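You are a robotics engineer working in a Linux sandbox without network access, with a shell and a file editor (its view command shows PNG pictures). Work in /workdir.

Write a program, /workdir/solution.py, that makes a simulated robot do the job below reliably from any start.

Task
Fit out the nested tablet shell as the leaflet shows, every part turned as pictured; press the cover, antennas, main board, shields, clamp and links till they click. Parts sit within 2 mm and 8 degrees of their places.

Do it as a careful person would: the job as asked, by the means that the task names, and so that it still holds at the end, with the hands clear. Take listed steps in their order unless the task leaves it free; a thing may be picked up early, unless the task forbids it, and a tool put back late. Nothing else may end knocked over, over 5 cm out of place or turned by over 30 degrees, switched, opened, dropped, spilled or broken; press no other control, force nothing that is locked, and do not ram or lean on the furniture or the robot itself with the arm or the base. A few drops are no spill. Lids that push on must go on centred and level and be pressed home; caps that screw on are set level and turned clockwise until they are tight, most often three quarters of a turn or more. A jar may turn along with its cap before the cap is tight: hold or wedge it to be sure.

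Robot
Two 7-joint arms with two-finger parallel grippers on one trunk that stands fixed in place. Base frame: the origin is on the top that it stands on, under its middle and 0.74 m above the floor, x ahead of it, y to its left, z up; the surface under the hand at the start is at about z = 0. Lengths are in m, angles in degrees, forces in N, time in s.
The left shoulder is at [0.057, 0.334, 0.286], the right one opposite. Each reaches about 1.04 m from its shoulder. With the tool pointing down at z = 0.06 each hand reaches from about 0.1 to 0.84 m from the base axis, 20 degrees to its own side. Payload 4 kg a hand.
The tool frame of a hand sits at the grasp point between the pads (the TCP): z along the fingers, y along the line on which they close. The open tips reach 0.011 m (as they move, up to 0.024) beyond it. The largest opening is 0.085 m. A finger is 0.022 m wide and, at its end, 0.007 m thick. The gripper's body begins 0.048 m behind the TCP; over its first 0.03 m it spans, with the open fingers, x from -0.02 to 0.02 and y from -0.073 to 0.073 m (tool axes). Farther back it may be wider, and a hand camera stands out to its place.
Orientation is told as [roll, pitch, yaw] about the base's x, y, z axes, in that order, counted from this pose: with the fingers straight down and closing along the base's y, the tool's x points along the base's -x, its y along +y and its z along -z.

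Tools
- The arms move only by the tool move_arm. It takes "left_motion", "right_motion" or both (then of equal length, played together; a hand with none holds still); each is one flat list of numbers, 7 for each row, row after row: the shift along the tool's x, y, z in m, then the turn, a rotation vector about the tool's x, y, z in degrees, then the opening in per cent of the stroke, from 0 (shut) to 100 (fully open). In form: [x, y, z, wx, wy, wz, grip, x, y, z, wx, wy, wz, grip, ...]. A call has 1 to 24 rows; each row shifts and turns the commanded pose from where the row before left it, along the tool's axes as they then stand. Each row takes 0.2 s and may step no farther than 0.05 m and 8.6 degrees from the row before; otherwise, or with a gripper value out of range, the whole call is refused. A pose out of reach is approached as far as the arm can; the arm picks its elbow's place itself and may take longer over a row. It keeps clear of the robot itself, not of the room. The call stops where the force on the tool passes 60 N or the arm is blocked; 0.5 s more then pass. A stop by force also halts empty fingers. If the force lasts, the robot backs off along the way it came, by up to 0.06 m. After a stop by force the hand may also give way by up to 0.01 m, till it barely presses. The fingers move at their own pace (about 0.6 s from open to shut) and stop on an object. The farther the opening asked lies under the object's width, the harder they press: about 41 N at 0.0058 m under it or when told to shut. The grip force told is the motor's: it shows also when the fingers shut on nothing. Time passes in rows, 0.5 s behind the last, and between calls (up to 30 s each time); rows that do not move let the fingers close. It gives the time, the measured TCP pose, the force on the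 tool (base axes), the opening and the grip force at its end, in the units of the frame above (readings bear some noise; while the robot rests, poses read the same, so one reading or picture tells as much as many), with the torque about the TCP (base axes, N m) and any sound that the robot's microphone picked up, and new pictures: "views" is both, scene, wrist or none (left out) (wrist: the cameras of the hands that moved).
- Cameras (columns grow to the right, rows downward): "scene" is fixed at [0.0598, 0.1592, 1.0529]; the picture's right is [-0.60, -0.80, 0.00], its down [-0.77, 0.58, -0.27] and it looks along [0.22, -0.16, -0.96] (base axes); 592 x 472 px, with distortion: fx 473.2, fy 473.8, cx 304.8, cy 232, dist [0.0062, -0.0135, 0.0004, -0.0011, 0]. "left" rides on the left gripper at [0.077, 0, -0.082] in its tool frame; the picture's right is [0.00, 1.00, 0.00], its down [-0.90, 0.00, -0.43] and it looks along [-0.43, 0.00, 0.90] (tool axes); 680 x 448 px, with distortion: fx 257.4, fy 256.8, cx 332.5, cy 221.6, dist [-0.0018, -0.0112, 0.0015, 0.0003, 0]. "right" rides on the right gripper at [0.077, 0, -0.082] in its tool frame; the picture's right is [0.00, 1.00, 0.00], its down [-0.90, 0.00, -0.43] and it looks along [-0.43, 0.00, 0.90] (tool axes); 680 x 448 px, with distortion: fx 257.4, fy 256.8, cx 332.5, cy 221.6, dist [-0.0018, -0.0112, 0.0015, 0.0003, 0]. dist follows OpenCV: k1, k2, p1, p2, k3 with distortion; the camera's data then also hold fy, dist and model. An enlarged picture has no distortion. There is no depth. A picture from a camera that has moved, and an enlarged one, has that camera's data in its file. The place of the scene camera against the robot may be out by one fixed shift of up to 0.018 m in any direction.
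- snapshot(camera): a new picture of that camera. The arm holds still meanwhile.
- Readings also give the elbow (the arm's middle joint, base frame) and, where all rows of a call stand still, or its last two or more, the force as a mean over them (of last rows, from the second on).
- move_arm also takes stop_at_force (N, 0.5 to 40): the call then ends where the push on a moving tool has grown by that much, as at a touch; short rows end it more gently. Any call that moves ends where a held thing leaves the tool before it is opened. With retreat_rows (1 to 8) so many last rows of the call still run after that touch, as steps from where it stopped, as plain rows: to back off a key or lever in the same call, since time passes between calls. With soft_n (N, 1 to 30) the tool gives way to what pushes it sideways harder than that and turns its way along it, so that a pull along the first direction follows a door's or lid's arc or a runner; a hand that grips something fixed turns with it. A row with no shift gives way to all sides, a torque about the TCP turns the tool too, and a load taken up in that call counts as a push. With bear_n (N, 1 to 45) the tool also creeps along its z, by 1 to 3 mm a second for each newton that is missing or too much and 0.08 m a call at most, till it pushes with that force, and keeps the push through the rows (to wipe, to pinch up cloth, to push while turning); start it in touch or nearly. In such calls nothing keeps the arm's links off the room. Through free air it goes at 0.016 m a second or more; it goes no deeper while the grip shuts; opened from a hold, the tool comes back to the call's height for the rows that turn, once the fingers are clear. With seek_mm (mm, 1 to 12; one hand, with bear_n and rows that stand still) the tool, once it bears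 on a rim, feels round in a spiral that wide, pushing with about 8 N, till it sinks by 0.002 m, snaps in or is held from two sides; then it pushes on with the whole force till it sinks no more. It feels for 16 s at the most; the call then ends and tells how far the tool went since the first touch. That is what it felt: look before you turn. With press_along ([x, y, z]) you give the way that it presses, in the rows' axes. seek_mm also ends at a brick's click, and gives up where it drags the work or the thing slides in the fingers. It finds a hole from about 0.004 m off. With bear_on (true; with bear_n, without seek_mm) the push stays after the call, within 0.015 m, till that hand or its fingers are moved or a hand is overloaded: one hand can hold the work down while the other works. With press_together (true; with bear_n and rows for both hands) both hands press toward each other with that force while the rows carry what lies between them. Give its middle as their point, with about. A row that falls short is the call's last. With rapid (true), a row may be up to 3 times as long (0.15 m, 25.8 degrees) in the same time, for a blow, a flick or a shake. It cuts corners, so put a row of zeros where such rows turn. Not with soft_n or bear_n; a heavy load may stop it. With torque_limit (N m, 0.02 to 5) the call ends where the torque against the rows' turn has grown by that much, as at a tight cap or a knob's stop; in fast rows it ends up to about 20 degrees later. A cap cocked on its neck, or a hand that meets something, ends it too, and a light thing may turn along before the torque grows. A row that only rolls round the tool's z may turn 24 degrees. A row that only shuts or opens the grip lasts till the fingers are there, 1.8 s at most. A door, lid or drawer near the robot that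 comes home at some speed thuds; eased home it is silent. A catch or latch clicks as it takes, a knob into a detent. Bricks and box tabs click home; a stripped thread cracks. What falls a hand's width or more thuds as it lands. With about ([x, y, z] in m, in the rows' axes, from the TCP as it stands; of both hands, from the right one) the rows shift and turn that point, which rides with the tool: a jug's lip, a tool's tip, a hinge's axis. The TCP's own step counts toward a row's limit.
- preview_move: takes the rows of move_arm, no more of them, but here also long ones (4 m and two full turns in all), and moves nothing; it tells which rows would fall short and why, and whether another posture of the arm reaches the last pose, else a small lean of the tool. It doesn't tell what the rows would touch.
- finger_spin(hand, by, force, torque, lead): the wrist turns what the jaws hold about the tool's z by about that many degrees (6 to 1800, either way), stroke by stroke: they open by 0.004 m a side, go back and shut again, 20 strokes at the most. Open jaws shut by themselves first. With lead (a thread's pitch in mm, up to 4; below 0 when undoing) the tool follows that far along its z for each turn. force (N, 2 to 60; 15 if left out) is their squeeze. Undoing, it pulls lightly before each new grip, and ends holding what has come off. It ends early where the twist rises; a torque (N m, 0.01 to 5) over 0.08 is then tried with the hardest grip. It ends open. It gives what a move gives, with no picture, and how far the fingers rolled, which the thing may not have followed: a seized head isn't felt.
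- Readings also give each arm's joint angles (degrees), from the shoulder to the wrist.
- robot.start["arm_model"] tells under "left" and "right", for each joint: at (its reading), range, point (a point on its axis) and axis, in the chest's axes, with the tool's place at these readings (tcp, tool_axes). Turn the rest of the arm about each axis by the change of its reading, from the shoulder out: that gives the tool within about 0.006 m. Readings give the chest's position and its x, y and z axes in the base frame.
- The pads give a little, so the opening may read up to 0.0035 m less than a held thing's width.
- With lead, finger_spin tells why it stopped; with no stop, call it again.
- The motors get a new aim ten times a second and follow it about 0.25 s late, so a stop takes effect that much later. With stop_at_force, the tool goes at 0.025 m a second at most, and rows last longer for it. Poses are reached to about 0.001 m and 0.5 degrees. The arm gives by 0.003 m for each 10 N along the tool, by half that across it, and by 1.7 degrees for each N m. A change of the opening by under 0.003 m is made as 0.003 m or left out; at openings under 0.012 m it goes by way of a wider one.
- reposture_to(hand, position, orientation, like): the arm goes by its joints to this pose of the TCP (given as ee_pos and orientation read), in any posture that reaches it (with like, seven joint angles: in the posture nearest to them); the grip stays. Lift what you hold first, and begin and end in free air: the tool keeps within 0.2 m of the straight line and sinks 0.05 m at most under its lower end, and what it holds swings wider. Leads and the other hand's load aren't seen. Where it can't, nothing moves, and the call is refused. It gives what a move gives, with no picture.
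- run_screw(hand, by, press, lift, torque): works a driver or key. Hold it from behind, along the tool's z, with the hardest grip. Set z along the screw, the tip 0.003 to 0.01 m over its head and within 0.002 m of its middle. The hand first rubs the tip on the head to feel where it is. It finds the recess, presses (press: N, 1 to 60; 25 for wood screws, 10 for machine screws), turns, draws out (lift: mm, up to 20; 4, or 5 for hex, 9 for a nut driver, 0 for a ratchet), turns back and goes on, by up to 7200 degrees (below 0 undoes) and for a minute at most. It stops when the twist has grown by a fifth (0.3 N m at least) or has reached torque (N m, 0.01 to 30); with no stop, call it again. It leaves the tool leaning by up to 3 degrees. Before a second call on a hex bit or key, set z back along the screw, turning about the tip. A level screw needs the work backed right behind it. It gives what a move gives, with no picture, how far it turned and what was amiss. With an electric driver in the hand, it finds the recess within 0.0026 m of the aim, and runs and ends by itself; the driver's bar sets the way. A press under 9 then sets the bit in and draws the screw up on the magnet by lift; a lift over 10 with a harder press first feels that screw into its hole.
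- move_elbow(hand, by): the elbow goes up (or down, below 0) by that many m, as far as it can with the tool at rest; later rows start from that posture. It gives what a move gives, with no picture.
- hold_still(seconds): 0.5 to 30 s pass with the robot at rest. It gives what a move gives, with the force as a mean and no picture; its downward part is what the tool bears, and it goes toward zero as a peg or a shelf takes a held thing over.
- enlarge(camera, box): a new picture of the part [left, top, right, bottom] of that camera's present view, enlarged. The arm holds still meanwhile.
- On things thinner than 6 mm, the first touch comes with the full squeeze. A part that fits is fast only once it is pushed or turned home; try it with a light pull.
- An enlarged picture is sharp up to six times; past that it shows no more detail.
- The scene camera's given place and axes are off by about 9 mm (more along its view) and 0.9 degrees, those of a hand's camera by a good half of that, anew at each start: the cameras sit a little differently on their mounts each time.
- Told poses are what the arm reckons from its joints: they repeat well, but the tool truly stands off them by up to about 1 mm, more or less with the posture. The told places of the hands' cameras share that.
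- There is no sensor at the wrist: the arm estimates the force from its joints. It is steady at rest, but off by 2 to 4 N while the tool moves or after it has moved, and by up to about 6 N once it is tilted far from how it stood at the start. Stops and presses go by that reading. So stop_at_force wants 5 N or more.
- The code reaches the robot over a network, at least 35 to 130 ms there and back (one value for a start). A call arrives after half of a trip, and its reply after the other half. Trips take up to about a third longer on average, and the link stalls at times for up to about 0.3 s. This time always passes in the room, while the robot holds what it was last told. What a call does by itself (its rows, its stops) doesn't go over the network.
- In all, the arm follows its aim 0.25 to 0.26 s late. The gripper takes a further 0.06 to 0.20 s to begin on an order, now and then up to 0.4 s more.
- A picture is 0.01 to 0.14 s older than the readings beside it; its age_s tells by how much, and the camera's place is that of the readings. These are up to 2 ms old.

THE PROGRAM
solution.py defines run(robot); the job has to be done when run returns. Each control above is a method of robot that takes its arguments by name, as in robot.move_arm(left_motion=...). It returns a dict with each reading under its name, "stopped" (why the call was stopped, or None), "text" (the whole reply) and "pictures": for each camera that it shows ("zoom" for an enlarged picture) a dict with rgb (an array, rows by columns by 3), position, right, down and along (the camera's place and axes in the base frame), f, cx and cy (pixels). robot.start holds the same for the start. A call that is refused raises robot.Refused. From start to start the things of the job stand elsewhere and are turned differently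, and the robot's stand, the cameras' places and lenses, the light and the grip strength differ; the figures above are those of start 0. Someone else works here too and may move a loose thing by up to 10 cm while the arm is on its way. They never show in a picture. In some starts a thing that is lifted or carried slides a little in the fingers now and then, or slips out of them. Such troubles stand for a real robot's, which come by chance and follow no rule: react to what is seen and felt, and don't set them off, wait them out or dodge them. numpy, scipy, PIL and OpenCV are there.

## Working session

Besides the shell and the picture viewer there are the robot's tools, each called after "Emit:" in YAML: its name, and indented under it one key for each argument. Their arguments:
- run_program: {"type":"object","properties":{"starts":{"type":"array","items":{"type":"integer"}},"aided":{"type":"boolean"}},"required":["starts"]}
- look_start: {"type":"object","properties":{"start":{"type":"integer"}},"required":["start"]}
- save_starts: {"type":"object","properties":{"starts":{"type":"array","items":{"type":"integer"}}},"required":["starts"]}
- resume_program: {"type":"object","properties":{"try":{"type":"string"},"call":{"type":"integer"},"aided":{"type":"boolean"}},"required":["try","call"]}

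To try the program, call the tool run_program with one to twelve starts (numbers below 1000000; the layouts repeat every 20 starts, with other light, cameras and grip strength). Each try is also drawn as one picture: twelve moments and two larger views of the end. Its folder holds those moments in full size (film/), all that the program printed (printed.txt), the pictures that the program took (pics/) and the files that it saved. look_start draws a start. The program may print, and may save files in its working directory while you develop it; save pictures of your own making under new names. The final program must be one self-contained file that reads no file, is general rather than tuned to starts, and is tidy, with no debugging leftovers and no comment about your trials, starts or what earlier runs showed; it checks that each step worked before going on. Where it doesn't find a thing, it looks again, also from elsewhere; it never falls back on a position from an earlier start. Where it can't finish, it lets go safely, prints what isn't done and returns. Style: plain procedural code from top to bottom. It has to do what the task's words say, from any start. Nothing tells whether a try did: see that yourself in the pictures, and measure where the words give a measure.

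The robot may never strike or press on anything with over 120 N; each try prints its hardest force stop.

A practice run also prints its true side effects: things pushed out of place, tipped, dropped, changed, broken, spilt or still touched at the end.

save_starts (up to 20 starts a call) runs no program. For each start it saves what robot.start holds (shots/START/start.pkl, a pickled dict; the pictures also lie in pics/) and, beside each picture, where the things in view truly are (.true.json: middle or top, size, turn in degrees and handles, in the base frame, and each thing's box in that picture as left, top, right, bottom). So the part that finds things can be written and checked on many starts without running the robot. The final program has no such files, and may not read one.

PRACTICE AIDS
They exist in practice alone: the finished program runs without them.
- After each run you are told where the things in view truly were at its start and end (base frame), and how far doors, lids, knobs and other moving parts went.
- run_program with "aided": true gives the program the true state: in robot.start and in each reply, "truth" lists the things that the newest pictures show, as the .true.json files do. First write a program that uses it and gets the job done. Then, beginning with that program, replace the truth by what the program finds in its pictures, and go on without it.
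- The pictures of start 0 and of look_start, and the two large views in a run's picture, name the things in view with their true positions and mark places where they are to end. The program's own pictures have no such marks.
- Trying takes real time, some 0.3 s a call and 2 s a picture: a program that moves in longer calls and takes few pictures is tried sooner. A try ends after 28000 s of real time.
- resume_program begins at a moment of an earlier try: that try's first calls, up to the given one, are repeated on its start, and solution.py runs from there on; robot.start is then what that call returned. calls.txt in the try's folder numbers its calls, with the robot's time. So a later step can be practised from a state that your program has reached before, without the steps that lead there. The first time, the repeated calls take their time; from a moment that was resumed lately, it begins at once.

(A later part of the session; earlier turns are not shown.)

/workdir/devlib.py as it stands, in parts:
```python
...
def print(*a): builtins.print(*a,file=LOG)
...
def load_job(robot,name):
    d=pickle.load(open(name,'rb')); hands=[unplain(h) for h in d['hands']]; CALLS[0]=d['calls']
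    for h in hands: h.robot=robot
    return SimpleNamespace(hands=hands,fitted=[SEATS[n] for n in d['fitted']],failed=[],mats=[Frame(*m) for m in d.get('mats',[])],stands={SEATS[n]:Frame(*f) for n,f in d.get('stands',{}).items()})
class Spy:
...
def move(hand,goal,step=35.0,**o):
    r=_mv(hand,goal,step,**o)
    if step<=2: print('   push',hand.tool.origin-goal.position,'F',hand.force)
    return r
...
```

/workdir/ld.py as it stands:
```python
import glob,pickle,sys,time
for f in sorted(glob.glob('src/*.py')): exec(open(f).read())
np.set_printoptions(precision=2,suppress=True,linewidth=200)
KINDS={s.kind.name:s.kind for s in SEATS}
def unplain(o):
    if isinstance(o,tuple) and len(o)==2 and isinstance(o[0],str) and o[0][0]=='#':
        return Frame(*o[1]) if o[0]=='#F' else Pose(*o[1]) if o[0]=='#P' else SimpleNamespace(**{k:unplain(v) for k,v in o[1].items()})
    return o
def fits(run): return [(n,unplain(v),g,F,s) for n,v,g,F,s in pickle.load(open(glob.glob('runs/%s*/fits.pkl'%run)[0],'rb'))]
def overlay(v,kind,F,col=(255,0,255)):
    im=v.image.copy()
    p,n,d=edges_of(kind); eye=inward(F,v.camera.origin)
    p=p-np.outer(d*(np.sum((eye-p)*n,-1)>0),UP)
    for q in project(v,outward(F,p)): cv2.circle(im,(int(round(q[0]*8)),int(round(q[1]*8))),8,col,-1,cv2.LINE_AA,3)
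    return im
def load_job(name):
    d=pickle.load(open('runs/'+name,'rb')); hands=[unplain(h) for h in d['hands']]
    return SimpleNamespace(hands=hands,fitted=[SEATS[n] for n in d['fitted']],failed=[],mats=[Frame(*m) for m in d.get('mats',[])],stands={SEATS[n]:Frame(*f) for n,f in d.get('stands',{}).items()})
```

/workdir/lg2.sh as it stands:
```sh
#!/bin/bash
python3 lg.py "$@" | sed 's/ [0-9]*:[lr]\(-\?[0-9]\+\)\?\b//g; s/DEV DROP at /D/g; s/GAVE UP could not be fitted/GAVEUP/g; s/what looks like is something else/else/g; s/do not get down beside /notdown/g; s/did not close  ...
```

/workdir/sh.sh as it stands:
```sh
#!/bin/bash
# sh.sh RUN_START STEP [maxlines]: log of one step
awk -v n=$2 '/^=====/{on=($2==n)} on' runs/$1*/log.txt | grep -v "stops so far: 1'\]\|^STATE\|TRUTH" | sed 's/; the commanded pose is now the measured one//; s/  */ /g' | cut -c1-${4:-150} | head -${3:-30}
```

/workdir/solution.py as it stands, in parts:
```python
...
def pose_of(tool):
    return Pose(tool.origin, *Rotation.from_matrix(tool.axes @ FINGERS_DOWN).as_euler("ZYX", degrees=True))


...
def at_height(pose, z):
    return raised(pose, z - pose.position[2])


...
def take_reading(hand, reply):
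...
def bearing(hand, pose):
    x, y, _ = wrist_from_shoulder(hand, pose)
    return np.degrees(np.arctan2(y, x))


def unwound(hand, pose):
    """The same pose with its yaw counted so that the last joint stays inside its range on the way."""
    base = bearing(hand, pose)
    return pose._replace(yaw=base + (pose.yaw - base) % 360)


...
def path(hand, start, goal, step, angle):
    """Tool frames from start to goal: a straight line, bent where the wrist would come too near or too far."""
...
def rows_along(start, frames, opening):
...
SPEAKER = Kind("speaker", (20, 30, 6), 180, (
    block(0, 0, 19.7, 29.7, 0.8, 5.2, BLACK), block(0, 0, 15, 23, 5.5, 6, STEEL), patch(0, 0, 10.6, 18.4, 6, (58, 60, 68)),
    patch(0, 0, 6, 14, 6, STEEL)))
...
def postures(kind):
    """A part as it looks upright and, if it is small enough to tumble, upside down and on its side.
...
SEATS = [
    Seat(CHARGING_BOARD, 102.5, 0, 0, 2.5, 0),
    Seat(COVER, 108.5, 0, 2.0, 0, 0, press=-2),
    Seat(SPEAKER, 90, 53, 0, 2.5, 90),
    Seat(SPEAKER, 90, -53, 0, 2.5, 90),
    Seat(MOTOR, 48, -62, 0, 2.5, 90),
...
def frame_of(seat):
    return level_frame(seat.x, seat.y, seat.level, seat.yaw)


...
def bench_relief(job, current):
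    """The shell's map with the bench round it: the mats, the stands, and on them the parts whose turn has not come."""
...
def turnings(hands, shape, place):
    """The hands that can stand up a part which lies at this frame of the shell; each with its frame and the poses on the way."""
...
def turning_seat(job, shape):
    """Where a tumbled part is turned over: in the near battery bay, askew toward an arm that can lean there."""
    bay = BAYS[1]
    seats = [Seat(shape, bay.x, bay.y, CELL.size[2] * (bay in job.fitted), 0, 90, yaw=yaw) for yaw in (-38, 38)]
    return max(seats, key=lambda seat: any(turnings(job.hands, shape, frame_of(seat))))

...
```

```bash
cd /workdir; W=330 ./lg2.sh 048 | cut -c1-330 | head -90
```

```text
## 048_start140 cannot 0 elbow 18 
 4: l <D0.59> r-10 <noclose> l <REST [ 19 -31 0] -38> <TURN> l66.0 l ok
 6: l10 <D0.50> <KEYS expect 28 see -118 FLIPPED> l <REST [ 19 -31 0] -38> <TURN> l66.0 l ok
 10: l10 <D0.06> r <REST [ 19 -31 0] -38> <TURN> l66.0 l ok
 11: l <D0.24> <DRAG [ 25 -62] 0> l ok
 13: l <D0.28> <notthere>*6 <GAVEUP>
 14: r-15 <D0.37> r <REST [ 19 -31 0] -38> <TURN> l66.0 <TURN> <notthere>*5 <GAVEUP>
 16: r [1918 r SLIP] <stopped> r <heldback> [1950 r force on the tool changed by as much as was] <heldback> <OFFSEAT [ 0.53 -1.26 9.98] 0.7 tilt 8.8> <DRAG [-1 1] -1> <OFFSEAT [ 0.29 -0.94 9.32] 0.9 tilt 10.6> <DRAG [-1 1] -1> <the right ha
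 17: l [2303 l SLIP] <stopped> l <REST [19 31 4] 0> [2337 l SLIP] l ok
 18: l <OFFSEAT [-0.7 -1.29 7.1 ] -5.7 tilt 21.9> <DRAG [-0 2] 6> <OFFSEAT [-2.92 -0.73 -1.61] -5.1 tilt 8.7> <DRAG [2 1] 5> <OFFSEAT [-2.52 0.09 -1.53] -0.3 tilt 9.1> l [2488 l SLIP] <stopped> l-10 <REST [ 19 -31 4] -38> <SLID 161 3.25 sup0 0.60 sup 0.64 gap 12.0> <heldback> [2520 l force
## 048_start141 cannot 0 elbow 8 
 6: l <D0.37> <notthere>*10 <GAVEUP>
 8: l-25 <REST [ 19 -31 0] 0> l ok
 11: l <D0.50> <DRAG [ -8 -48] 0> r <notdown> r <notdown> r <notdown> <DRAG [-2 8] 0> r <notdown> r <notdown> r <notdown> <DRAG [-2 8] 0> r <notdown> r <notdown> r <notdown> <DRAG [-2 7] 0> <GAVEUP>
 15: l <D0.41> l <REST [371.32 25.38 -0.5 ] -20> l ok
 18: l <OFFSEAT [ 0.11 1.43 -0.52] -1.5 tilt 0.1> <DRAG [-0 -2] 2> ok <RECHECK 2> ok <RECHECK 3> ok <RECHECK 4> ok <RECHECK 5> ok <RECHECK 6> <notthere>*6 <GAVEUP> <RECHECK 7> ok <RECHECK 8> ok <END real 6350s>
## 048_start143 cannot 14 elbow 25 
 2: r-15 <REST [19 31 0] 0> <D0.42> <notthere> l20 <REST [ 19 -31 0] 0> <SLID 14 -0.5 sup0 0.33 sup 0.41 gap 29.9> <notthere>*2 r-10 ok
 3: <notthere> <GAVEUP>
 4: r-20 <D0.14> r-25 <REST [ 19 -31 0] 38> <heldback> [690 r force on the tool changed by as much as was] <TURN> <no hand can turn over> <TURN> <no hand can turn over> <TURN> <no hand can turn over> <TURN> <no hand can turn over> <TURN> <no hand can turn over> <TURN> <no hand can turn over> <TURN> <no hand can turn over> <TURN>
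 5: r-10 <REST [19 31 0] 0> r ok
 6: r <D0.55> r10 <REST [19 31 0] 0> r ok
 11: l <D0.67> <DRAG [-29 98] 0> <notthere> <DRAG [-16 34] 0> <notthere> <DRAG [-11 8] 0> <DRAG [-0 14] 0> <DRAG [-1 25] 0> <DRAG [-3 66] 0> <DRAG [7 4] 0> <no hand gets there> <DRAG [2 8] 0> <DRAG [-6 5] 0> <no hand gets there> <DRAG [-8 -0] 0> <no hand gets there> <DRAG [-5 -6] 0> <no hand gets there> <GAVEUP>
 12: l <D0.12> l <noclose> <notthere>*12 <GAVEUP>
 13: r <D0.09> r [2690 r force on the tool passed its limit at 62 N ] ok
 16: r <REST [19 31 4] 0> l <heldback> [2883 l force on the tool changed by as much as was] <heldback> <DRAG [0 1] 0> <heldback> <DRAG [0 0] -0> <heldback> l <the left hand did not get through (something holds 
 17: r [3241 r SLIP] <stopped> <OFFSEAT [-0.9 -0.36 -0.84] 7.4 tilt 0.1> <DRAG [1 0] -7> ok
 18: l ok <RECHECK 2> ok <RECHECK 3> <notthere>*4 <GAVEUP> <RECHECK 4> <notthere>*7 <GAVEUP> <RECHECK 5> ok <RECHECK 6> ok <RECHECK 7> ok <RECHECK 8> ok <END real 8718s>
## 048_start144 cannot 0 elbow 3 
 2: l <D0.29> l <REST [ 19 -31 0] -38> <TURN> l66.0 [REFUSED REFUSED 293 move_arm row 1 steps farther than] <Stopped: row 1 steps farther than a row can; nothing moved > [REFUSED REFUSED 294 move_arm row 1 steps farther than] <The left hand stays where it is: row 1 steps farther than a > <END real 1337s>
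## 048_start146 cannot 1 elbow 12 
 2: l-10 <SLID 10 1.5 sup0 0.62 sup 0.80 gap 20.1> ok
 4: l-15 <noclose> r-30 ok
 5: l10 <REST [19 31 0] -45> <D0.28> l <REST [19 31 0] 0> l ok
 6: r10 <D0.40> <KEYS expect 56 see 82> r <REST [19 31 0] 0> r ok
 9: r <D0.96> r <REST [ 19 -31 0] -38> <SLID 56 5.0 sup0 0.51 sup 0.54 gap 5.3> <TURN> r ok
 11: l <D0.59> <DRAG [-25 -42] 0> <notthere> <DRAG [-0 -8] 0> <DRAG [ -1 -108] 0> r ok
 15: r <D0.24> r <notdown> r-10 <notdown> r <notdown> <DRAG [-5 13] 0> <notthere>*2 l ok
 16: <notthere>*2 r ok
 18: l ok <RECHECK 2> ok <RECHECK 3> ok <RECHECK 4> ok <RECHECK 5> ok <RECHECK 6> ok <RECHECK 7> ok <RECHECK 8> ok <END real 4219s>
## 048_start148 cannot 13 elbow 19 
 2: r <D0.84> r-10 <notdown> r-15 <notdown> r10 <REST [19 31 0] 45> <notthere>*2 r-10 <REST [19 31 0] 0> <heldback> [472 r force on the tool changed by as much as was] r ok
 3: <notthere>*2 <GAVEUP>
 5: r <D0.38> r-15 <REST [ 19 -31 0] 38> <SLID 38 1.5 sup0 0.34 sup 0.51 gap 11.9> <TURN> <no hand can turn over> <TURN> <no hand can turn over> <TURN> <no hand can turn over> <TURN> <no hand can turn over> <TURN> <no hand can turn over> <TURN> <no hand can turn over> <TURN> <no hand can turn over> <TURN> <no hand can turn over>
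 6: r <REST [19 31 0] 45> <heldback> [1788 r force on the tool changed by as much as was] r ok
 11: l <D0.91> <DRAG [ 14 -14] 0> <DRAG [ 8 -0] 0> <DRAG [ 6 -4] 2> <DRAG [ 6 -3] 2> l10 <SLID 82 1.75 sup0 0.60 sup 0.68 gap 49.9> ok
 13: l <D0.28> l <noclose> l <notdown> l <REST [-376.64 32.72 -2.5 ] -168> l ok
 15: r <D0.04> r <heldback> [2578 r force on the tool changed by as much as was] <heldback> <DRAG [-0 2] -0> <heldback> <OFFSEAT [ 1.13 -1.99 5.73] 0.1 tilt 0.0> <DRAG [-1 3] -0> <heldback> <OFFSEAT
 16: r-10 <REST [19 31 4] 0> <heldback> [2969 r force on the tool changed by as much as was] <GAVEUP>
 18: l <REST [ 19 -31 4] 90> <D0.65> <notthere> <GAVEUP> <RECHECK 2> <NOT HOME> <DRAG [1 0] 0> <heldback> <NOT HOME> <DRAG [1 1] -0> ok <RECHECK 3> <notthere>*2 <GAVEUP> <RECHECK 4> ok <RECHECK 5> <notthere>*5 <GAVEUP> <RECHECK 6> ok <RECHECK 7> ok <RECHECK 8> ok <END real 10974s>
## 048_start150 cannot 10 elbow 12 
 5: l <D0.10> l <REST [ 19 -31 0] -38> <TURN> l66.0 <heldback>*5 <the left hand does not get out of the way> <heldback>*2 <TURN> l66.0 l ok
 13: l10 <D0.95> <DRAG [ 8 -7] -2> <OFFSEAT [-2.05 1.6 3.21] 0.2 tilt 0.1> <DRAG [ 2 -2] -0> ok
 14: l <D0.66> l-10 <notdown> l10 ok
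 15: l <D0.17> <notthere> l ok
 16: <notthere> l [1330 l SLIP] <stopped> r ok
 18: l-10 <D0.29> l <REST [19 31 4] 0> r ok <RECHECK 2> ok <RECHECK 3> ok <RECHECK 4> ok <RECHECK 5> ok <RECHECK 6> ok <RECHECK 7> ok <RECHECK 8> ok <END real 3956s>
## 048_start152 cannot 0 elbow 7 
 2: l <D0.37> l <REST [19 31 0] 0> l ok
 5: l-10 <REST [19 31 0] 0> l ok
 6: r15 <D0.17> <KEYS expect 70 see 120> r10 ok
 11: r <D0.56> <DRAG [ -4 -19] 0> <DRAG [ 0 -108] 0> r <heldback> r <heldback>*10 <GAVEUP>
 18: l ok <RECHECK 2> ok <RECHECK 3> ok <RECHECK 4> ok <RECHECK 5> ok <RECHECK 6> ok <RECHECK 7> ok <RECHECK 8> ok <END real 2867s>
## 048_start155 cannot 0 elbow 16 
 3: l <D0.82> r <REST [19 31 0] 0> r ok
 6: l20 <D0.57> <KEYS expect 25 see 44> l [575 l SLIP] <stopped> <KEYS expect 14 see 107> l <REST [ 19 -31 0] -38> <TURN> l ok
 12: l <D0.80> <notthere>*8 <GAVEUP>
 15: r <D0.31> <notthere> r <notdown> <notthere> r <notdown> <notthere> l <notdown> <notthere> <DRAG [7 5] 0> r <notdown> r <noclose> l [1639 l force on the tool passed its limit at 60 N ] <stopped> <OFFSEAT [-0 3.39 2.64] 0.3 tilt 0.0> <DRAG [ 0 -3] -0> ok
 16: <notthere> r ok
 18: l [1840 l SLIP] <stopped> r ok <RECHECK 2> ok <RECHECK 3> ok <RECHECK 4> ok <RECHECK 5> ok <RECHECK 6> ok <RECHECK 7> ok <RECHECK 8> ok <END real 4772s>
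## 048_start157 cannot 8 elbow 13 
 2: l <D0.97> <DRAG [-21 -32] 0> l <REST [244.53 -24.13 -0.5 ] 161> l [304 l SLIP] <stopped> l ok
 6: l <D0.16> <KEYS expect 48 see 87> l ok
 11: l <D0.48> <DRAG [ 2 -108] 0> <DRAG [ 2 -90] 0> <DRAG [8 0] 0> <heldback>*10 <GAVEUP>
 13: l [1053 l force on the tool passed its limit at 97 N ] ok
 15: l [1163 l SLIP] <D0.91> l <NOT HOME> <DRAG [-0 -0] 0> <NOT HOME> <DRAG [-0 -0] 0> <NOT HOME> <OFFSEAT [-1.57 0.77 3.61] -0.8 tilt 4.0> l [1330 l SLIP] <stopped> l <NOT HOME> <DRAG [-0 -0] 0> <NOT HOME> <DRAG [-0 1] -1> <NOT HOME> <GAVEUP>
 17: l <DRAG [-0 3] -4> <DRAG [1 3] -5> <OFFSEAT [-1.43 -1.06 1.72] 3.8 tilt 13.9> l [1598 l SLIP] <noclose> l <OFFSEAT [-0.67 -0.31 0.93] 4.2 tilt 10.8> <DRAG [0 0] -4> <OFFSEAT [-1.02 -0.87 0.53] 3.9 tilt 12.6> <DRAG [0 1] -4> <OFFSEAT [-1.87 -1.43 0.4 ] 3.6 tilt 12.9> r <noclose> [1722 r force on the tool changed by as much a
 18: l <D0.69> r-15 ok <RECHECK 2> <DRAG [3 0] -6> ok <RECHECK 3> r ok <RECHECK 4> r-10 <REST [19 31 4] 0> [2095 r SLIP] <stopped> l <noclose> <notthere>*3 r-20 <noclose> r-10 <noclose> <notthere> <DRAG [-8 -0] 0> <notthere>*2 r <noclose> [2463 r SLIP] <notthere> l-10 <
```

```bash
cd /workdir && python3 s17.py 048; grep -A14 CRASH runs/048_start144/log.txt | cut -c1-160
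```

```text
 1 port cov 140 (  73,  -0) d 30 foot 13 tilt  12 ok o8
 2 speaker  143 ( 164, -20) d 71 foot  0 tilt 180 ok o8
 2 speaker  144 ( 190,  18) d 24 foot  0 tilt 180 ok o9
 2 speaker  152 ( 168, -46) d 41 foot  0 tilt  17 ok o9
 2 speaker  157 ( 103,  45) d 15 foot 13 tilt  11 ok o8
 3 speaker  155 ( 111, -51) d 21 foot 14 tilt  28 ok o8
 4 motor    140 ( 144, -63) d 62 foot  0 tilt 180 ok o9
 4 motor    143 ( 222, -99) d 45 foot  5 tilt 180 FAIL o59
 5 headphon 148 ( 256, -52) d 36 foot  5 tilt 180 FAIL o63
 5 headphon 150 ( 310,-168) d 61 foot  5 tilt 180 ok o9
 6 volume k 140 ( 180,   6) d 42 foot  5 tilt 180 ok o12
 6 volume k 141 ( 223,  -6) d 36 foot  5 tilt  90 FAIL o8
 9 antenna  146 ( -66,  61) d  5 foot 14 tilt  90 ok o13
11 main boa 141 (-164,  25) d 43 foot  0 tilt   0 FAIL o43
11 main boa 143 (-144, -11) d 54 foot  0 tilt  28 FAIL o231
11 main boa 146 (-147,  18) d 43 foot  0 tilt  26 ok o15
11 main boa 148 ( -90,   8) d 19 foot 13 tilt   4 ok o231
11 main boa 150 ( -90,   4) d 18 foot 13 tilt   8 ok o16
11 main boa 152 (-158,  19) d 53 foot  0 tilt  11 FAIL o12
11 main boa 155 (-121,  20) d 34 foot 18 tilt   6 ok o16
11 main boa 157 (-161,  41) d 44 foot  0 tilt   6 FAIL o11
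12 large sh 143 (-289,  20) d 49 foot  5 tilt  20 FAIL o249
12 large sh 155 (-164,  38) d 77 foot  0 tilt 180 FAIL o17
13 small sh 140 (-346,  39) d 68 foot  5 tilt 180 FAIL o16
13 small sh 150 ( -84, -16) d 12 foot 17 tilt   6 ok o17
14 ribbon c 140 (-252, -45) d 58 foot  5 tilt 180 FAIL o51
15 battery  141 ( 229,  26) d 51 foot  5 tilt  14 ok o54
15 battery  146 ( 310,   7) d 46 foot  5 tilt  12 ok o17
15 battery  148 ( 382, -32) d 42 foot 13 tilt   0 FAIL o236
15 battery  150 ( 322, -17) d 47 foot  5 tilt  19 ok o20
15 battery  152 (  33,  28) d 13 foot 14 tilt   2 ok o14
15 battery  157 ( 148,  12) d 29 foot  0 tilt  16 FAIL o13
18 battery  148 ? FAIL o282
18 battery  150 ? ok o23
18 battery  157 ? ok o17
65 51
```

```bash
cd /workdir && ./sh.sh 048_start144 2 60 | tail -14; awk '$1>=286 && $1<=294' runs/048_start144/joints.txt; echo; ./sh.sh 048_start150 5 80 | grep -v "nudged\|exam\|over#\|conf#" | sed -n 14,36p | cut -c1-130
```

```text
 open 15.0 gap 20.0 sq 25.0 F [ 1.3 -1.2 1.3] t=408.2
 REST [ 19. -31. 0.] -38
 hold 14 0.5 sup0 0.50 sup 0.59 gap 20.0
 shell 6 [-0.22 0.41 -0.1 ] 0.08
 nudged 4 [-0.21 0.21 -0. ] F [0.9 0.1 0.5]
 push [-0.11 -0.19 1.3 ] F [0.6 0.1 5. ]
 open 26.0 gap 26.0 sq 0.1 F [ 0.3 -0.1 1.7] t=422.9
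 TURN
 carry left grip 0 66.0 [-5.03 0. 10.35] drop 0.0 d 477
 ## REFUSED 293 move_arm row 1 steps farther than a row can; nothing moved
Stopped: row 1 steps farther than a row can; nothing moved. Not done: speaker, speaker, motor, headphone jack, volume keys, front camera, rear camera,
 ## REFUSED 294 move_arm row 1 steps farther than a row can; nothing moved
The left hand stays where it is: row 1 steps farther than a row can; nothing moved
END real 1337s
286 left 0.2392 0.111 0.0389 -0.1 0.1 142.1 38.9 30.4 -15.3 136.1 29.0 16.2 -42.3 0.228 0.2021 0.65
287 left 0.2391 0.111 0.039 -0.1 0.2 142.1 39.0 30.4 -15.2 136.2 29.1 16.1 -42.3 0.2282 0.201 0.6501
288 left 0.2391 0.111 0.0389 -0.1 0.2 142.1 39.0 30.4 -15.2 136.2 29.1 16.1 -42.4 0.2282 0.201 0.6501
289 left 0.2394 0.1108 0.0614 -0.1 0.2 142.1 33.4 27.2 -22.4 134.9 28.3 21.9 -42.0 0.222 0.23 0.661
291 left 0.2395 0.1112 0.0646 0.2 -0.4 142.1 31.7 27.0 -23.9 134.3 27.0 23.4 -40.4 0.2242 0.2361 0.662
292 left 0.2316 0.1012 0.0655 -0.4 48.5 -152.5 107.3 45.9 16.2 127.8 42.8 44.5 -161.4 -0.025 0.0389 0.5771

 open 18.0 gap 18.1 sq 0.0 F [-0.3 -0.4 0.7] t=577.6
 TURN
 carry left grip 0 66.0 [-1.03 0. 10.35] drop 0.0 d 388
the left hand did not get through (something holds it back); trying again
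the left hand did not get through (something holds it back); trying again
the left hand did not get through (something holds it back); trying again
the left hand did not get through (something holds it back); trying again
the left hand did not get through (something holds it back); trying again
the left hand does not get out of the way; trying again
the left hand did not get through (something holds it back); trying again
 ## 461 preview_move t=0 ['(row 2: joint 4 at its end (1 is at the shoulder); short by 0.071 m an']
 CANNOT left J [20.4, 27.5, -4.1, 113.6, -16.9, 56.0, -20.7] -> ([309. 92. 114.] yaw 270 lean 0 d 376 az -44) .. ([309. 92. 114.] 
 ## 462 preview_move t=0 ['(row 2: joint 4 at its end (1 is at the shoulder); short by 0.076 m an']
 CANNOT left J [20.4, 27.5, -4.1, 113.6, -16.9, 56.0, -20.7] -> ([282. 103. 114.] yaw 225 lean 0 d 351 az -46) .. ([282. 103. 114.
 ## 463 preview_move t=0 ['(row 2: joint 4 at its end (1 is at the shoulder); short by 0.036 m an']
 CANNOT left J [20.4, 27.5, -4.1, 113.6, -16.9, 56.0, -20.7] -> ([309. 100. 154.] yaw 270 lean 0 d 387 az -43) .. ([309. 100. 154.
 ## 464 preview_move t=0 ['(row 5: joint 4 at its end (1 is at the shoulder); short by 0.017 m an']
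 CANNOT left J [20.4, 27.5, -4.1, 113.6, -16.9, 56.0, -20.7] -> ([348. 130. 114.] yaw 0 lean 0 d 380 az -35) .. ([348. 130. 114.] 
 ## 465 preview_move t=0 ['(row 2: joint 4 at its end (1 is at the shoulder); short by 0.058 m an']
 CANNOT left J [20.4, 27.5, -4.1, 113.6, -16.9, 56.0, -20.7] -> ([271. 130. 114.] yaw 180 lean 0 d 326 az -44) .. ([271. 130. 114.
 ## 466 preview_move t=0 ['(row 2: joint 4 at its end (1 is at the shoulder); short by 0.099 m an']
 CANNOT left J [20.4, 27.5, -4.1, 113.6, -16.9, 56.0, -20.7] -> ([310. 53. 114.] yaw 270 lean 0 d 402 az -48) .. ([310. 53. 114.] 
 ## 467 preview_move t=0 ['(row 2: joint 4 at its end (1 is at the shoulder); short by 0.091 m an']
```

```bash
cd /workdir && ./sh.sh 048_start152 11 50 | grep -v "conf#\|push" | sed -n 7,24p; echo; ./sh.sh 048_start157 11 50 | grep -v "conf#\|push"| sed -n 7,26p
```

```text
DEV DROP at 0.56; trying again
 over#12 right at -107 7 z 114
 exam#61 r sup 0.94/2 [-157.4 18.2] z 5.7 yaw 4 tilt 11.6 moved 1.2 | true [0.8 0.6 0.3] tilt 11 yaw -86.0
 DRAG [ -4. -19.] 0
 nudged 1 [-0.61 0.18 0.4 ] F [0.1 0.2 0.4]
 hover right lean 0
 exam#62 r sup 0.80/62 [-159.4 16. ] z 0.0 yaw 0 tilt 0.0 moved 17.2 | true [-0. 0. 0.] tilt 0 yaw -90.0
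 DRAG [ 0. -108.] 0
 nudged 1 [ 0.28 -0.18 0.1 ] F [ 0.3 0. -0.7]
 hover right lean 0
 exam#63 r sup 0.85/1 [-159.8 -93.9] z 0.0 yaw -0 tilt 0.0 moved 2.5 | true [-0.1 -0.3 0. ] tilt 0 yaw -90.0
 carry right grip 90 0 [-0. -6. 0.3] drop 1.0 d 504
the right hand did not get through (something holds it back); trying again
 over#13 right at -160 -99 z 114
 exam#65 r sup 0.93/1 [-160. -94.3] z 0.0 yaw -0 tilt 0.0 moved 0.6 | true [ 0.3 -0.6 0. ] tilt 0 yaw -90.0
 carry right grip 270 0 [-0. -6. 0.3] drop 1.0 d 504
the right hand did not get through (something holds it back); trying again
the right hand did not get through (something holds it back); trying again

DEV DROP at 0.48; trying again
 over#11 left at -121 23 z 114
 exam#56 l sup 0.90/2 [-161. 40.2] z 3.0 yaw 1 tilt 6.4 moved 0.5 | true [ 0.6 -0. 0. ] tilt 6 yaw -89.0
 DRAG [ 2. -108.] 0
 nudged 1 [0.62 0.03 0.24] F [-0.1 -0.8 0.6]
 hover right lean -12
 exam#57 r sup 0.87/2 [-159.6 -56.7] z 3.0 yaw 1 tilt 4.7 moved 10.7 | true [ 0.8 -0.1 0. ] tilt 6 yaw -89.0
 DRAG [ 2. -90.] 0
 nudged 2 [ 0.49 -0.19 -0.3 ] F [-1. 0.5 0.7]
 hover right lean 0
 exam#58 r sup 0.87/1 [-158.4 -148.3] z 0.0 yaw 1 tilt 0.0 moved 1.7 | true [0.4 0.4 0. ] tilt 0 yaw -89.0
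 DRAG [8. 0.] 0
 nudged 1 [-0.44 0.34 0.19] F [-1.1 0.8 -0.1]
 hover right lean -20
the right hand did not get through (something holds it back); trying again
the right hand did not get through (something holds it back); trying again
the right hand did not get through (something holds it back); trying again
the right hand did not get through (something holds it back); trying again
 ## 923 preview_move t=0 ["(row 1: the arm would meet the robot's body; short by 0.019 m and 0.0 "]
 CANNOT right J [72.2, 58.0, -10.5, 54.1, 2.1, 77.2, -40.3] -> ([167. 221. 114.] yaw 270 lean 0 d 582 az 79) .. ([167. 221. 114.] yaw 270 lean 0 d 582
```

```bash
cd /workdir && f=runs/048_start152; n=$(grep -n "===== 11" $f/log.txt | cut -d: -f1); grep "STATE j11" $f/log.txt; awk '$1>=880 && $1<=1010' $f/joints.txt | awk '$2=="right"' | awk '{print}' | awk 'NR>30' | head -0; python3 - <<'E'
import re
def show(d,a,b):
    for l in open(f'/workdir/runs/{d}/joints.txt'):
        w=l.split()
        if a<=int(w[0])<=b: print(' '.join(w[:15]))
for d in ('048_start152',):
    L=[l.split() for l in open(f'/workdir/runs/{d}/joints.txt')]
    # near the main board's pick
    k=[i for i,w in enumerate(L) if w[1]=='right' and abs(float(w[2])-0.22)<0.02 and abs(float(w[3])-0.14)<0.02]
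    for w in L[k[0]-1:k[0]+14]: print(' '.join(w[:15]))
print(); show('048_start157',914,923)
print(); show('048_start150',436,460)
E
```

```text
STATE j11.pkl after call 868 real 2015s cpu 308s
694 right 0.1807 0.2013 0.072 0.0 -0.1 -135.1 63.6 48.6 -24.1 82.7 22.3 53.6 -48.9
698 right 0.2254 0.1558 0.0715 -0.3 0.0 -134.9 55.6 45.6 -25.8 90.1 23.8 49.6 -45.0
702 right 0.2226 0.2435 0.0653 0.3 -0.1 -179.9 67.8 53.2 -12.9 69.8 12.1 58.6 -81.9
703 right 0.223 0.2432 0.0502 0.3 -0.1 -179.7 67.8 54.3 -12.7 70.5 12.3 56.7 -81.8
706 right 0.2218 0.2438 0.046 -0.1 0.3 179.8 68.2 54.3 -12.2 71.3 12.4 55.4 -82.8
707 right 0.2223 0.243 0.0387 0.0 0.3 179.8 68.2 54.9 -12.1 71.6 12.5 54.6 -82.8
708 right 0.2225 0.243 0.0388 -0.5 0.0 179.8 67.8 54.7 -12.3 72.1 12.3 54.0 -82.5
709 right 0.2221 0.2431 0.0604 -0.5 0.0 179.8 67.8 52.9 -12.5 71.4 11.9 56.4 -82.2
710 right 0.3782 0.0752 0.0595 0.1 -0.2 179.8 42.9 45.1 -14.6 90.1 14.1 46.7 -63.3
711 right 0.3783 0.0751 0.0511 0.2 -0.1 179.3 43.2 45.9 -14.1 90.4 14.2 45.7 -63.9
716 right 0.3782 0.0755 0.0431 -0.1 0.2 179.3 43.5 46.4 -13.7 91.1 14.5 44.0 -64.2
717 right 0.3785 0.0757 0.0434 -0.1 0.2 179.3 43.5 46.4 -13.7 91.1 14.5 44.0 -64.2
718 right 0.3788 0.0764 0.0406 0.2 -0.1 179.9 43.4 47.0 -13.9 90.4 14.5 44.6 -63.6
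719 right 0.3782 0.076 0.0408 0.2 -0.1 179.8 43.4 46.9 -13.9 90.6 14.5 44.5 -63.6
720 right 0.3783 0.0762 0.0406 0.2 -0.2 179.8 43.4 47.0 -13.9 90.5 14.4 44.5 -63.6

915 right 0.203 0.2572 0.0872 0.3 -11.1 -141.2 69.3 59.5 -10.3 51.8 2.6 78.3 -37.1
916 right 0.203 0.2572 0.0872 0.3 -11.1 -141.2 69.3 59.5 -10.3 51.8 2.6 78.4 -37.1
918 right 0.184 0.2493 0.0911 0.4 -11.0 -141.2 70.4 57.2 -10.5 56.2 2.4 76.1 -38.7
919 right 0.1842 0.2494 0.0911 0.3 -11.1 -141.2 70.3 57.3 -10.5 56.0 2.4 76.2 -38.6
921 right 0.1667 0.2596 0.0928 0.4 -11.0 -141.2 72.3 58.0 -10.4 54.0 2.2 77.2 -40.3
922 right 0.1665 0.2594 0.0926 0.3 -11.1 -141.2 72.2 58.0 -10.5 54.1 2.1 77.2 -40.3

436 left 0.2894 0.209 0.0389 -0.1 0.2 142.0 19.9 28.7 -10.0 140.6 23.9 11.9 -14.1
437 left 0.2895 0.209 0.0617 -0.1 0.3 142.0 15.7 24.5 -15.2 139.3 21.0 17.8 -11.6
439 left 0.2897 0.2087 0.0652 -0.1 -0.3 142.0 15.1 24.1 -16.1 138.5 20.2 19.7 -11.0
440 left 0.2859 0.1598 0.0654 0.1 43.2 -158.9 109.9 45.9 37.2 145.1 74.5 17.2 -176.1
441 left 0.2863 0.1599 0.065 -0.1 43.2 -159.0 109.7 45.9 37.0 145.0 74.2 17.3 -175.8
443 left 0.279 0.1004 0.1302 -14.6 -17.9 -118.5 17.0 27.6 -16.4 115.3 -13.6 52.8 -82.1
444 left 0.2791 0.1007 0.1298 -14.6 -17.8 -118.5 17.0 27.7 -16.3 115.3 -13.6 52.7 -82.1
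446 left 0.2455 0.0547 0.1503 -14.6 -17.7 -118.5 24.3 25.1 -18.0 114.3 -15.6 53.5 -90.1
447 left 0.2455 0.0552 0.1501 -14.6 -17.8 -118.5 24.1 25.2 -18.1 114.4 -15.7 53.5 -89.8
449 left 0.1977 0.0349 0.1721 -14.5 -17.7 -118.5 29.4 20.4 -20.1 116.6 -18.0 53.6 -96.1
450 left 0.1978 0.0347 0.1719 -14.6 -17.8 -118.4 29.3 20.6 -20.1 116.5 -18.1 53.6 -95.9
452 left 0.1983 0.0478 0.1698 15.9 16.7 66.3 -3.7 36.6 -69.0 117.4 14.2 51.6 45.2
453 left 0.1982 0.0552 0.1686 -18.4 13.7 -33.2 -8.0 58.4 -93.6 118.3 40.9 64.7 109.0
454 left 0.1984 0.0552 0.1686 -18.3 13.8 -33.1 -8.0 58.3 -93.5 118.2 40.8 64.7 108.9
455 left 0.1984 0.0552 0.1686 -18.3 13.8 -33.0 -8.0 58.4 -93.5 118.3 40.8 64.7 108.9
456 left 0.62 0.2375 0.2608 21.7 5.3 99.0 0.8 59.6 -17.8 23.2 3.1 117.2 70.4
457 left 0.62 0.2375 0.2608 21.7 5.3 99.0 0.8 59.5 -17.8 23.3 3.2 117.2 70.4
459 left 0.3094 0.1302 0.1285 5.4 -21.5 -172.8 20.5 27.5 -4.0 113.6 -16.9 55.9 -20.9
460 left 0.3096 0.1302 0.1287 5.5 -21.6 -173.0 20.4 27.5 -4.1 113.6 -16.9 56.0 -20.7
```

```bash
cd /workdir && cat > exp/short.py <<'E'

def run(robot):
    robot=Spy(robot); job=load_job(robot,'/workdir/runs/048_start144/j02.pkl')
    for h in job.hands:
        take_reading(h,robot.start); h.aim=h.tool; h.pose=unwound(h,pose_of(h.tool))
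    h=job.hands[0]; h.opening=36.0
    job.relief=bench_relief(job,SEATS[2]); shape=postures(SPEAKER)[1]; bay=turning_seat(job,shape)
    for hand,start,poses in turnings(job.hands,shape,frame_of(bay)):
        print(hand.name,[ (p.position.round(),round(unwound(hand,p).yaw),round(p.lean),round(bearing(hand,p))) for p in poses], h.pose)
        goal=at_height(poses[0],65)
        fr=path(h,h.pose,unwound(h,goal),35,7.5); print(len(fr),[np.round(pose_of(f)[1:3]) for f in fr[::3]])
        print(robot.preview_move(left_motion=rows_along(h.aim,fr[:24],36))['text'][:600])
        r=move(h,goal); print(r['text']); print(r['stopped'])
        print(robot.hold_still(seconds=1)['text'])
        break
E
cat src/*.py devlib.py exp/short.py > solution.py
```

```text
(no output)
```

Emit:
resume_program:
  try: "048_start144"
  call: 291

```text
start 144: the program ran to its end; ended at 434 s after 3 calls; force stops 0; side effects: none; picture: runs/049_start144/film.png
truly, at the start (base frame, m): kitted charging board middle [0.421, -0.283, 0.015], turned 89.0 degrees; vibration motor middle [0.235, -0.153, 0.016], turned -91.0 degrees; headphone jack middle [0.233, -0.217, 0.016], turned -179.0 degrees; volume key block middle [0.279, -0.295, 0.016], turned -5.0 degrees; rear camera middle [0.188, 0.399, 0.016], turned -98.0 degrees; front camera middle [0.208, 0.481, 0.016], turned -112.0 degrees; battery cell middle [0.349, -0.15, 0.015], turned -89.0 degrees; speaker box middle [0.281, -0.123, 0.016], turned -88.0 degrees; battery cell middle [0.345, -0.274, 0.015], turned -93.0 degrees; speaker box middle [0.282, -0.183, 0.016], turned 1.0 degrees; port cover middle [0.277, -0.241, 0.015], turned -94.0 degrees; ribbon clamp middle [0.264, 0.506, 0.016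], turned -108.0 degrees; main board middle [0.318, 0.356, 0.015], turned -102.0 degrees; large shield middle [0.366, 0.423, 0.012], turned -14.0 degrees; small shield middle [0.382, 0.489, 0.012], turned -107.0 degrees; antenna middle [0.233, 0.373, 0.016], turned -101.0 degrees
truly, at the end (base frame, m): kitted charging board middle [0.27, 0.028, 0.015], turned 90.0 degrees; headphone jack middle [0.233, -0.217, 0.016], turned -179.0 degrees; volume key block middle [0.279, -0.295, 0.016], turned -5.0 degrees; rear camera middle [0.188, 0.399, 0.016], turned -98.0 degrees; front camera middle [0.208, 0.481, 0.016], turned -112.0 degrees; battery cell middle [0.349, -0.15, 0.015], turned -89.0 degrees; speaker box middle [0.239, 0.111, 0.016], turned 52.0 degrees; battery cell middle [0.345, -0.274, 0.015], turned -93.0 degrees; speaker box middle [0.282, -0.183, 0.016], turned 1.0 degrees; port cover middle [0.27, 0.022, 0.018], turned -90.0 degrees; ribbon clamp middle [0.264, 0.506, 0.016], turned -108.0 degrees; main board middle [0.318, 0.356, 0.015], turned -102.0 degrees; large shield middle [0.366, 0.423, 0.012], turned -14.0 degrees; small shield middle [0.382, 0.489, 0.012], turned -107.0 degrees; antenna middle [0.233, 0.373, 0.016], turned -101.0 degrees; battery link middle [0.306, 0.442, 0.014], turned -100.0 degrees
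```

```bash
cd /workdir && grep -v "^right\|^chest" runs/049_start144/log.txt | cut -c1-520
```

```text
left [(array([229.,  98.,  78.]), 232, 66, -91), (array([229.,  98.,  33.]), 232, 66, -91), (array([229.,  98.,  53.]), 232, 66, -91), (array([245., 118.,  59.]), 232, -24, -24), (array([245., 118.,  39.]), 232, -24, -24)] Pose(position=array([239.5, 111.2,  64.6]), yaw=np.float64(142.09999999999997), lean=np.float64(-0.39999999999998787), roll=np.float64(0.2000000000000003))
15 [array([148.,   4.]), array([166.,  17.]), array([-176.,   30.]), array([-158.,   44.]), array([-140.,   57.])]
   ## 234 preview_move t=0 ["(row 12: the arm would meet the robot's body; short by 0.001 m and 7.0"]
left hand would fall short: row 12, 13, 14, 15 (row 12: the arm would meet the robot's body; short by 0.001 m and 7.0 degrees; another posture of the arm reaches the last pose)
time: 432.5
left_ee_pos: [0.2315, 0.1013, 0.0656]
left_orientation: [0.2, 49.0, -151.2]
left_contact_force: [0.6, 0.9, 1.7]
left_moment: [-0.03, 0.5, 0.12]
left_finger_gap: 0.0361
left_gripper_force: 0.1
left_joint angles: [99.8, 45.6, 5.9, 126.9, 48.1, 50.4, -168.9]
left_elbow: [0.0138, 0.0319, 0.58]
left hand out of reach, approached as far as the arm can: row 12 (row 12: the arm would meet the robot's body; short by 0.001 m and 7.0 degrees)
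left joints allow a turn about the tool's z of: [360.0, 0.0]
None
time: 434.0
left_ee_pos: [0.2316, 0.1015, 0.0656]
left_orientation: [0.2, 49.0, -151.2]
left_contact_force: [0.6, 0.8, 1.8]
left_mean force: [0.61, 1.01, 1.82]
left_moment: [-0.01, 0.5, 0.14]
left_finger_gap: 0.0361
left_gripper_force: 0.1
left_joint angles: [99.8, 45.6, 5.9, 127.0, 48.2, 50.4, -168.9]
left_elbow: [0.0138, 0.0319, 0.58]
```

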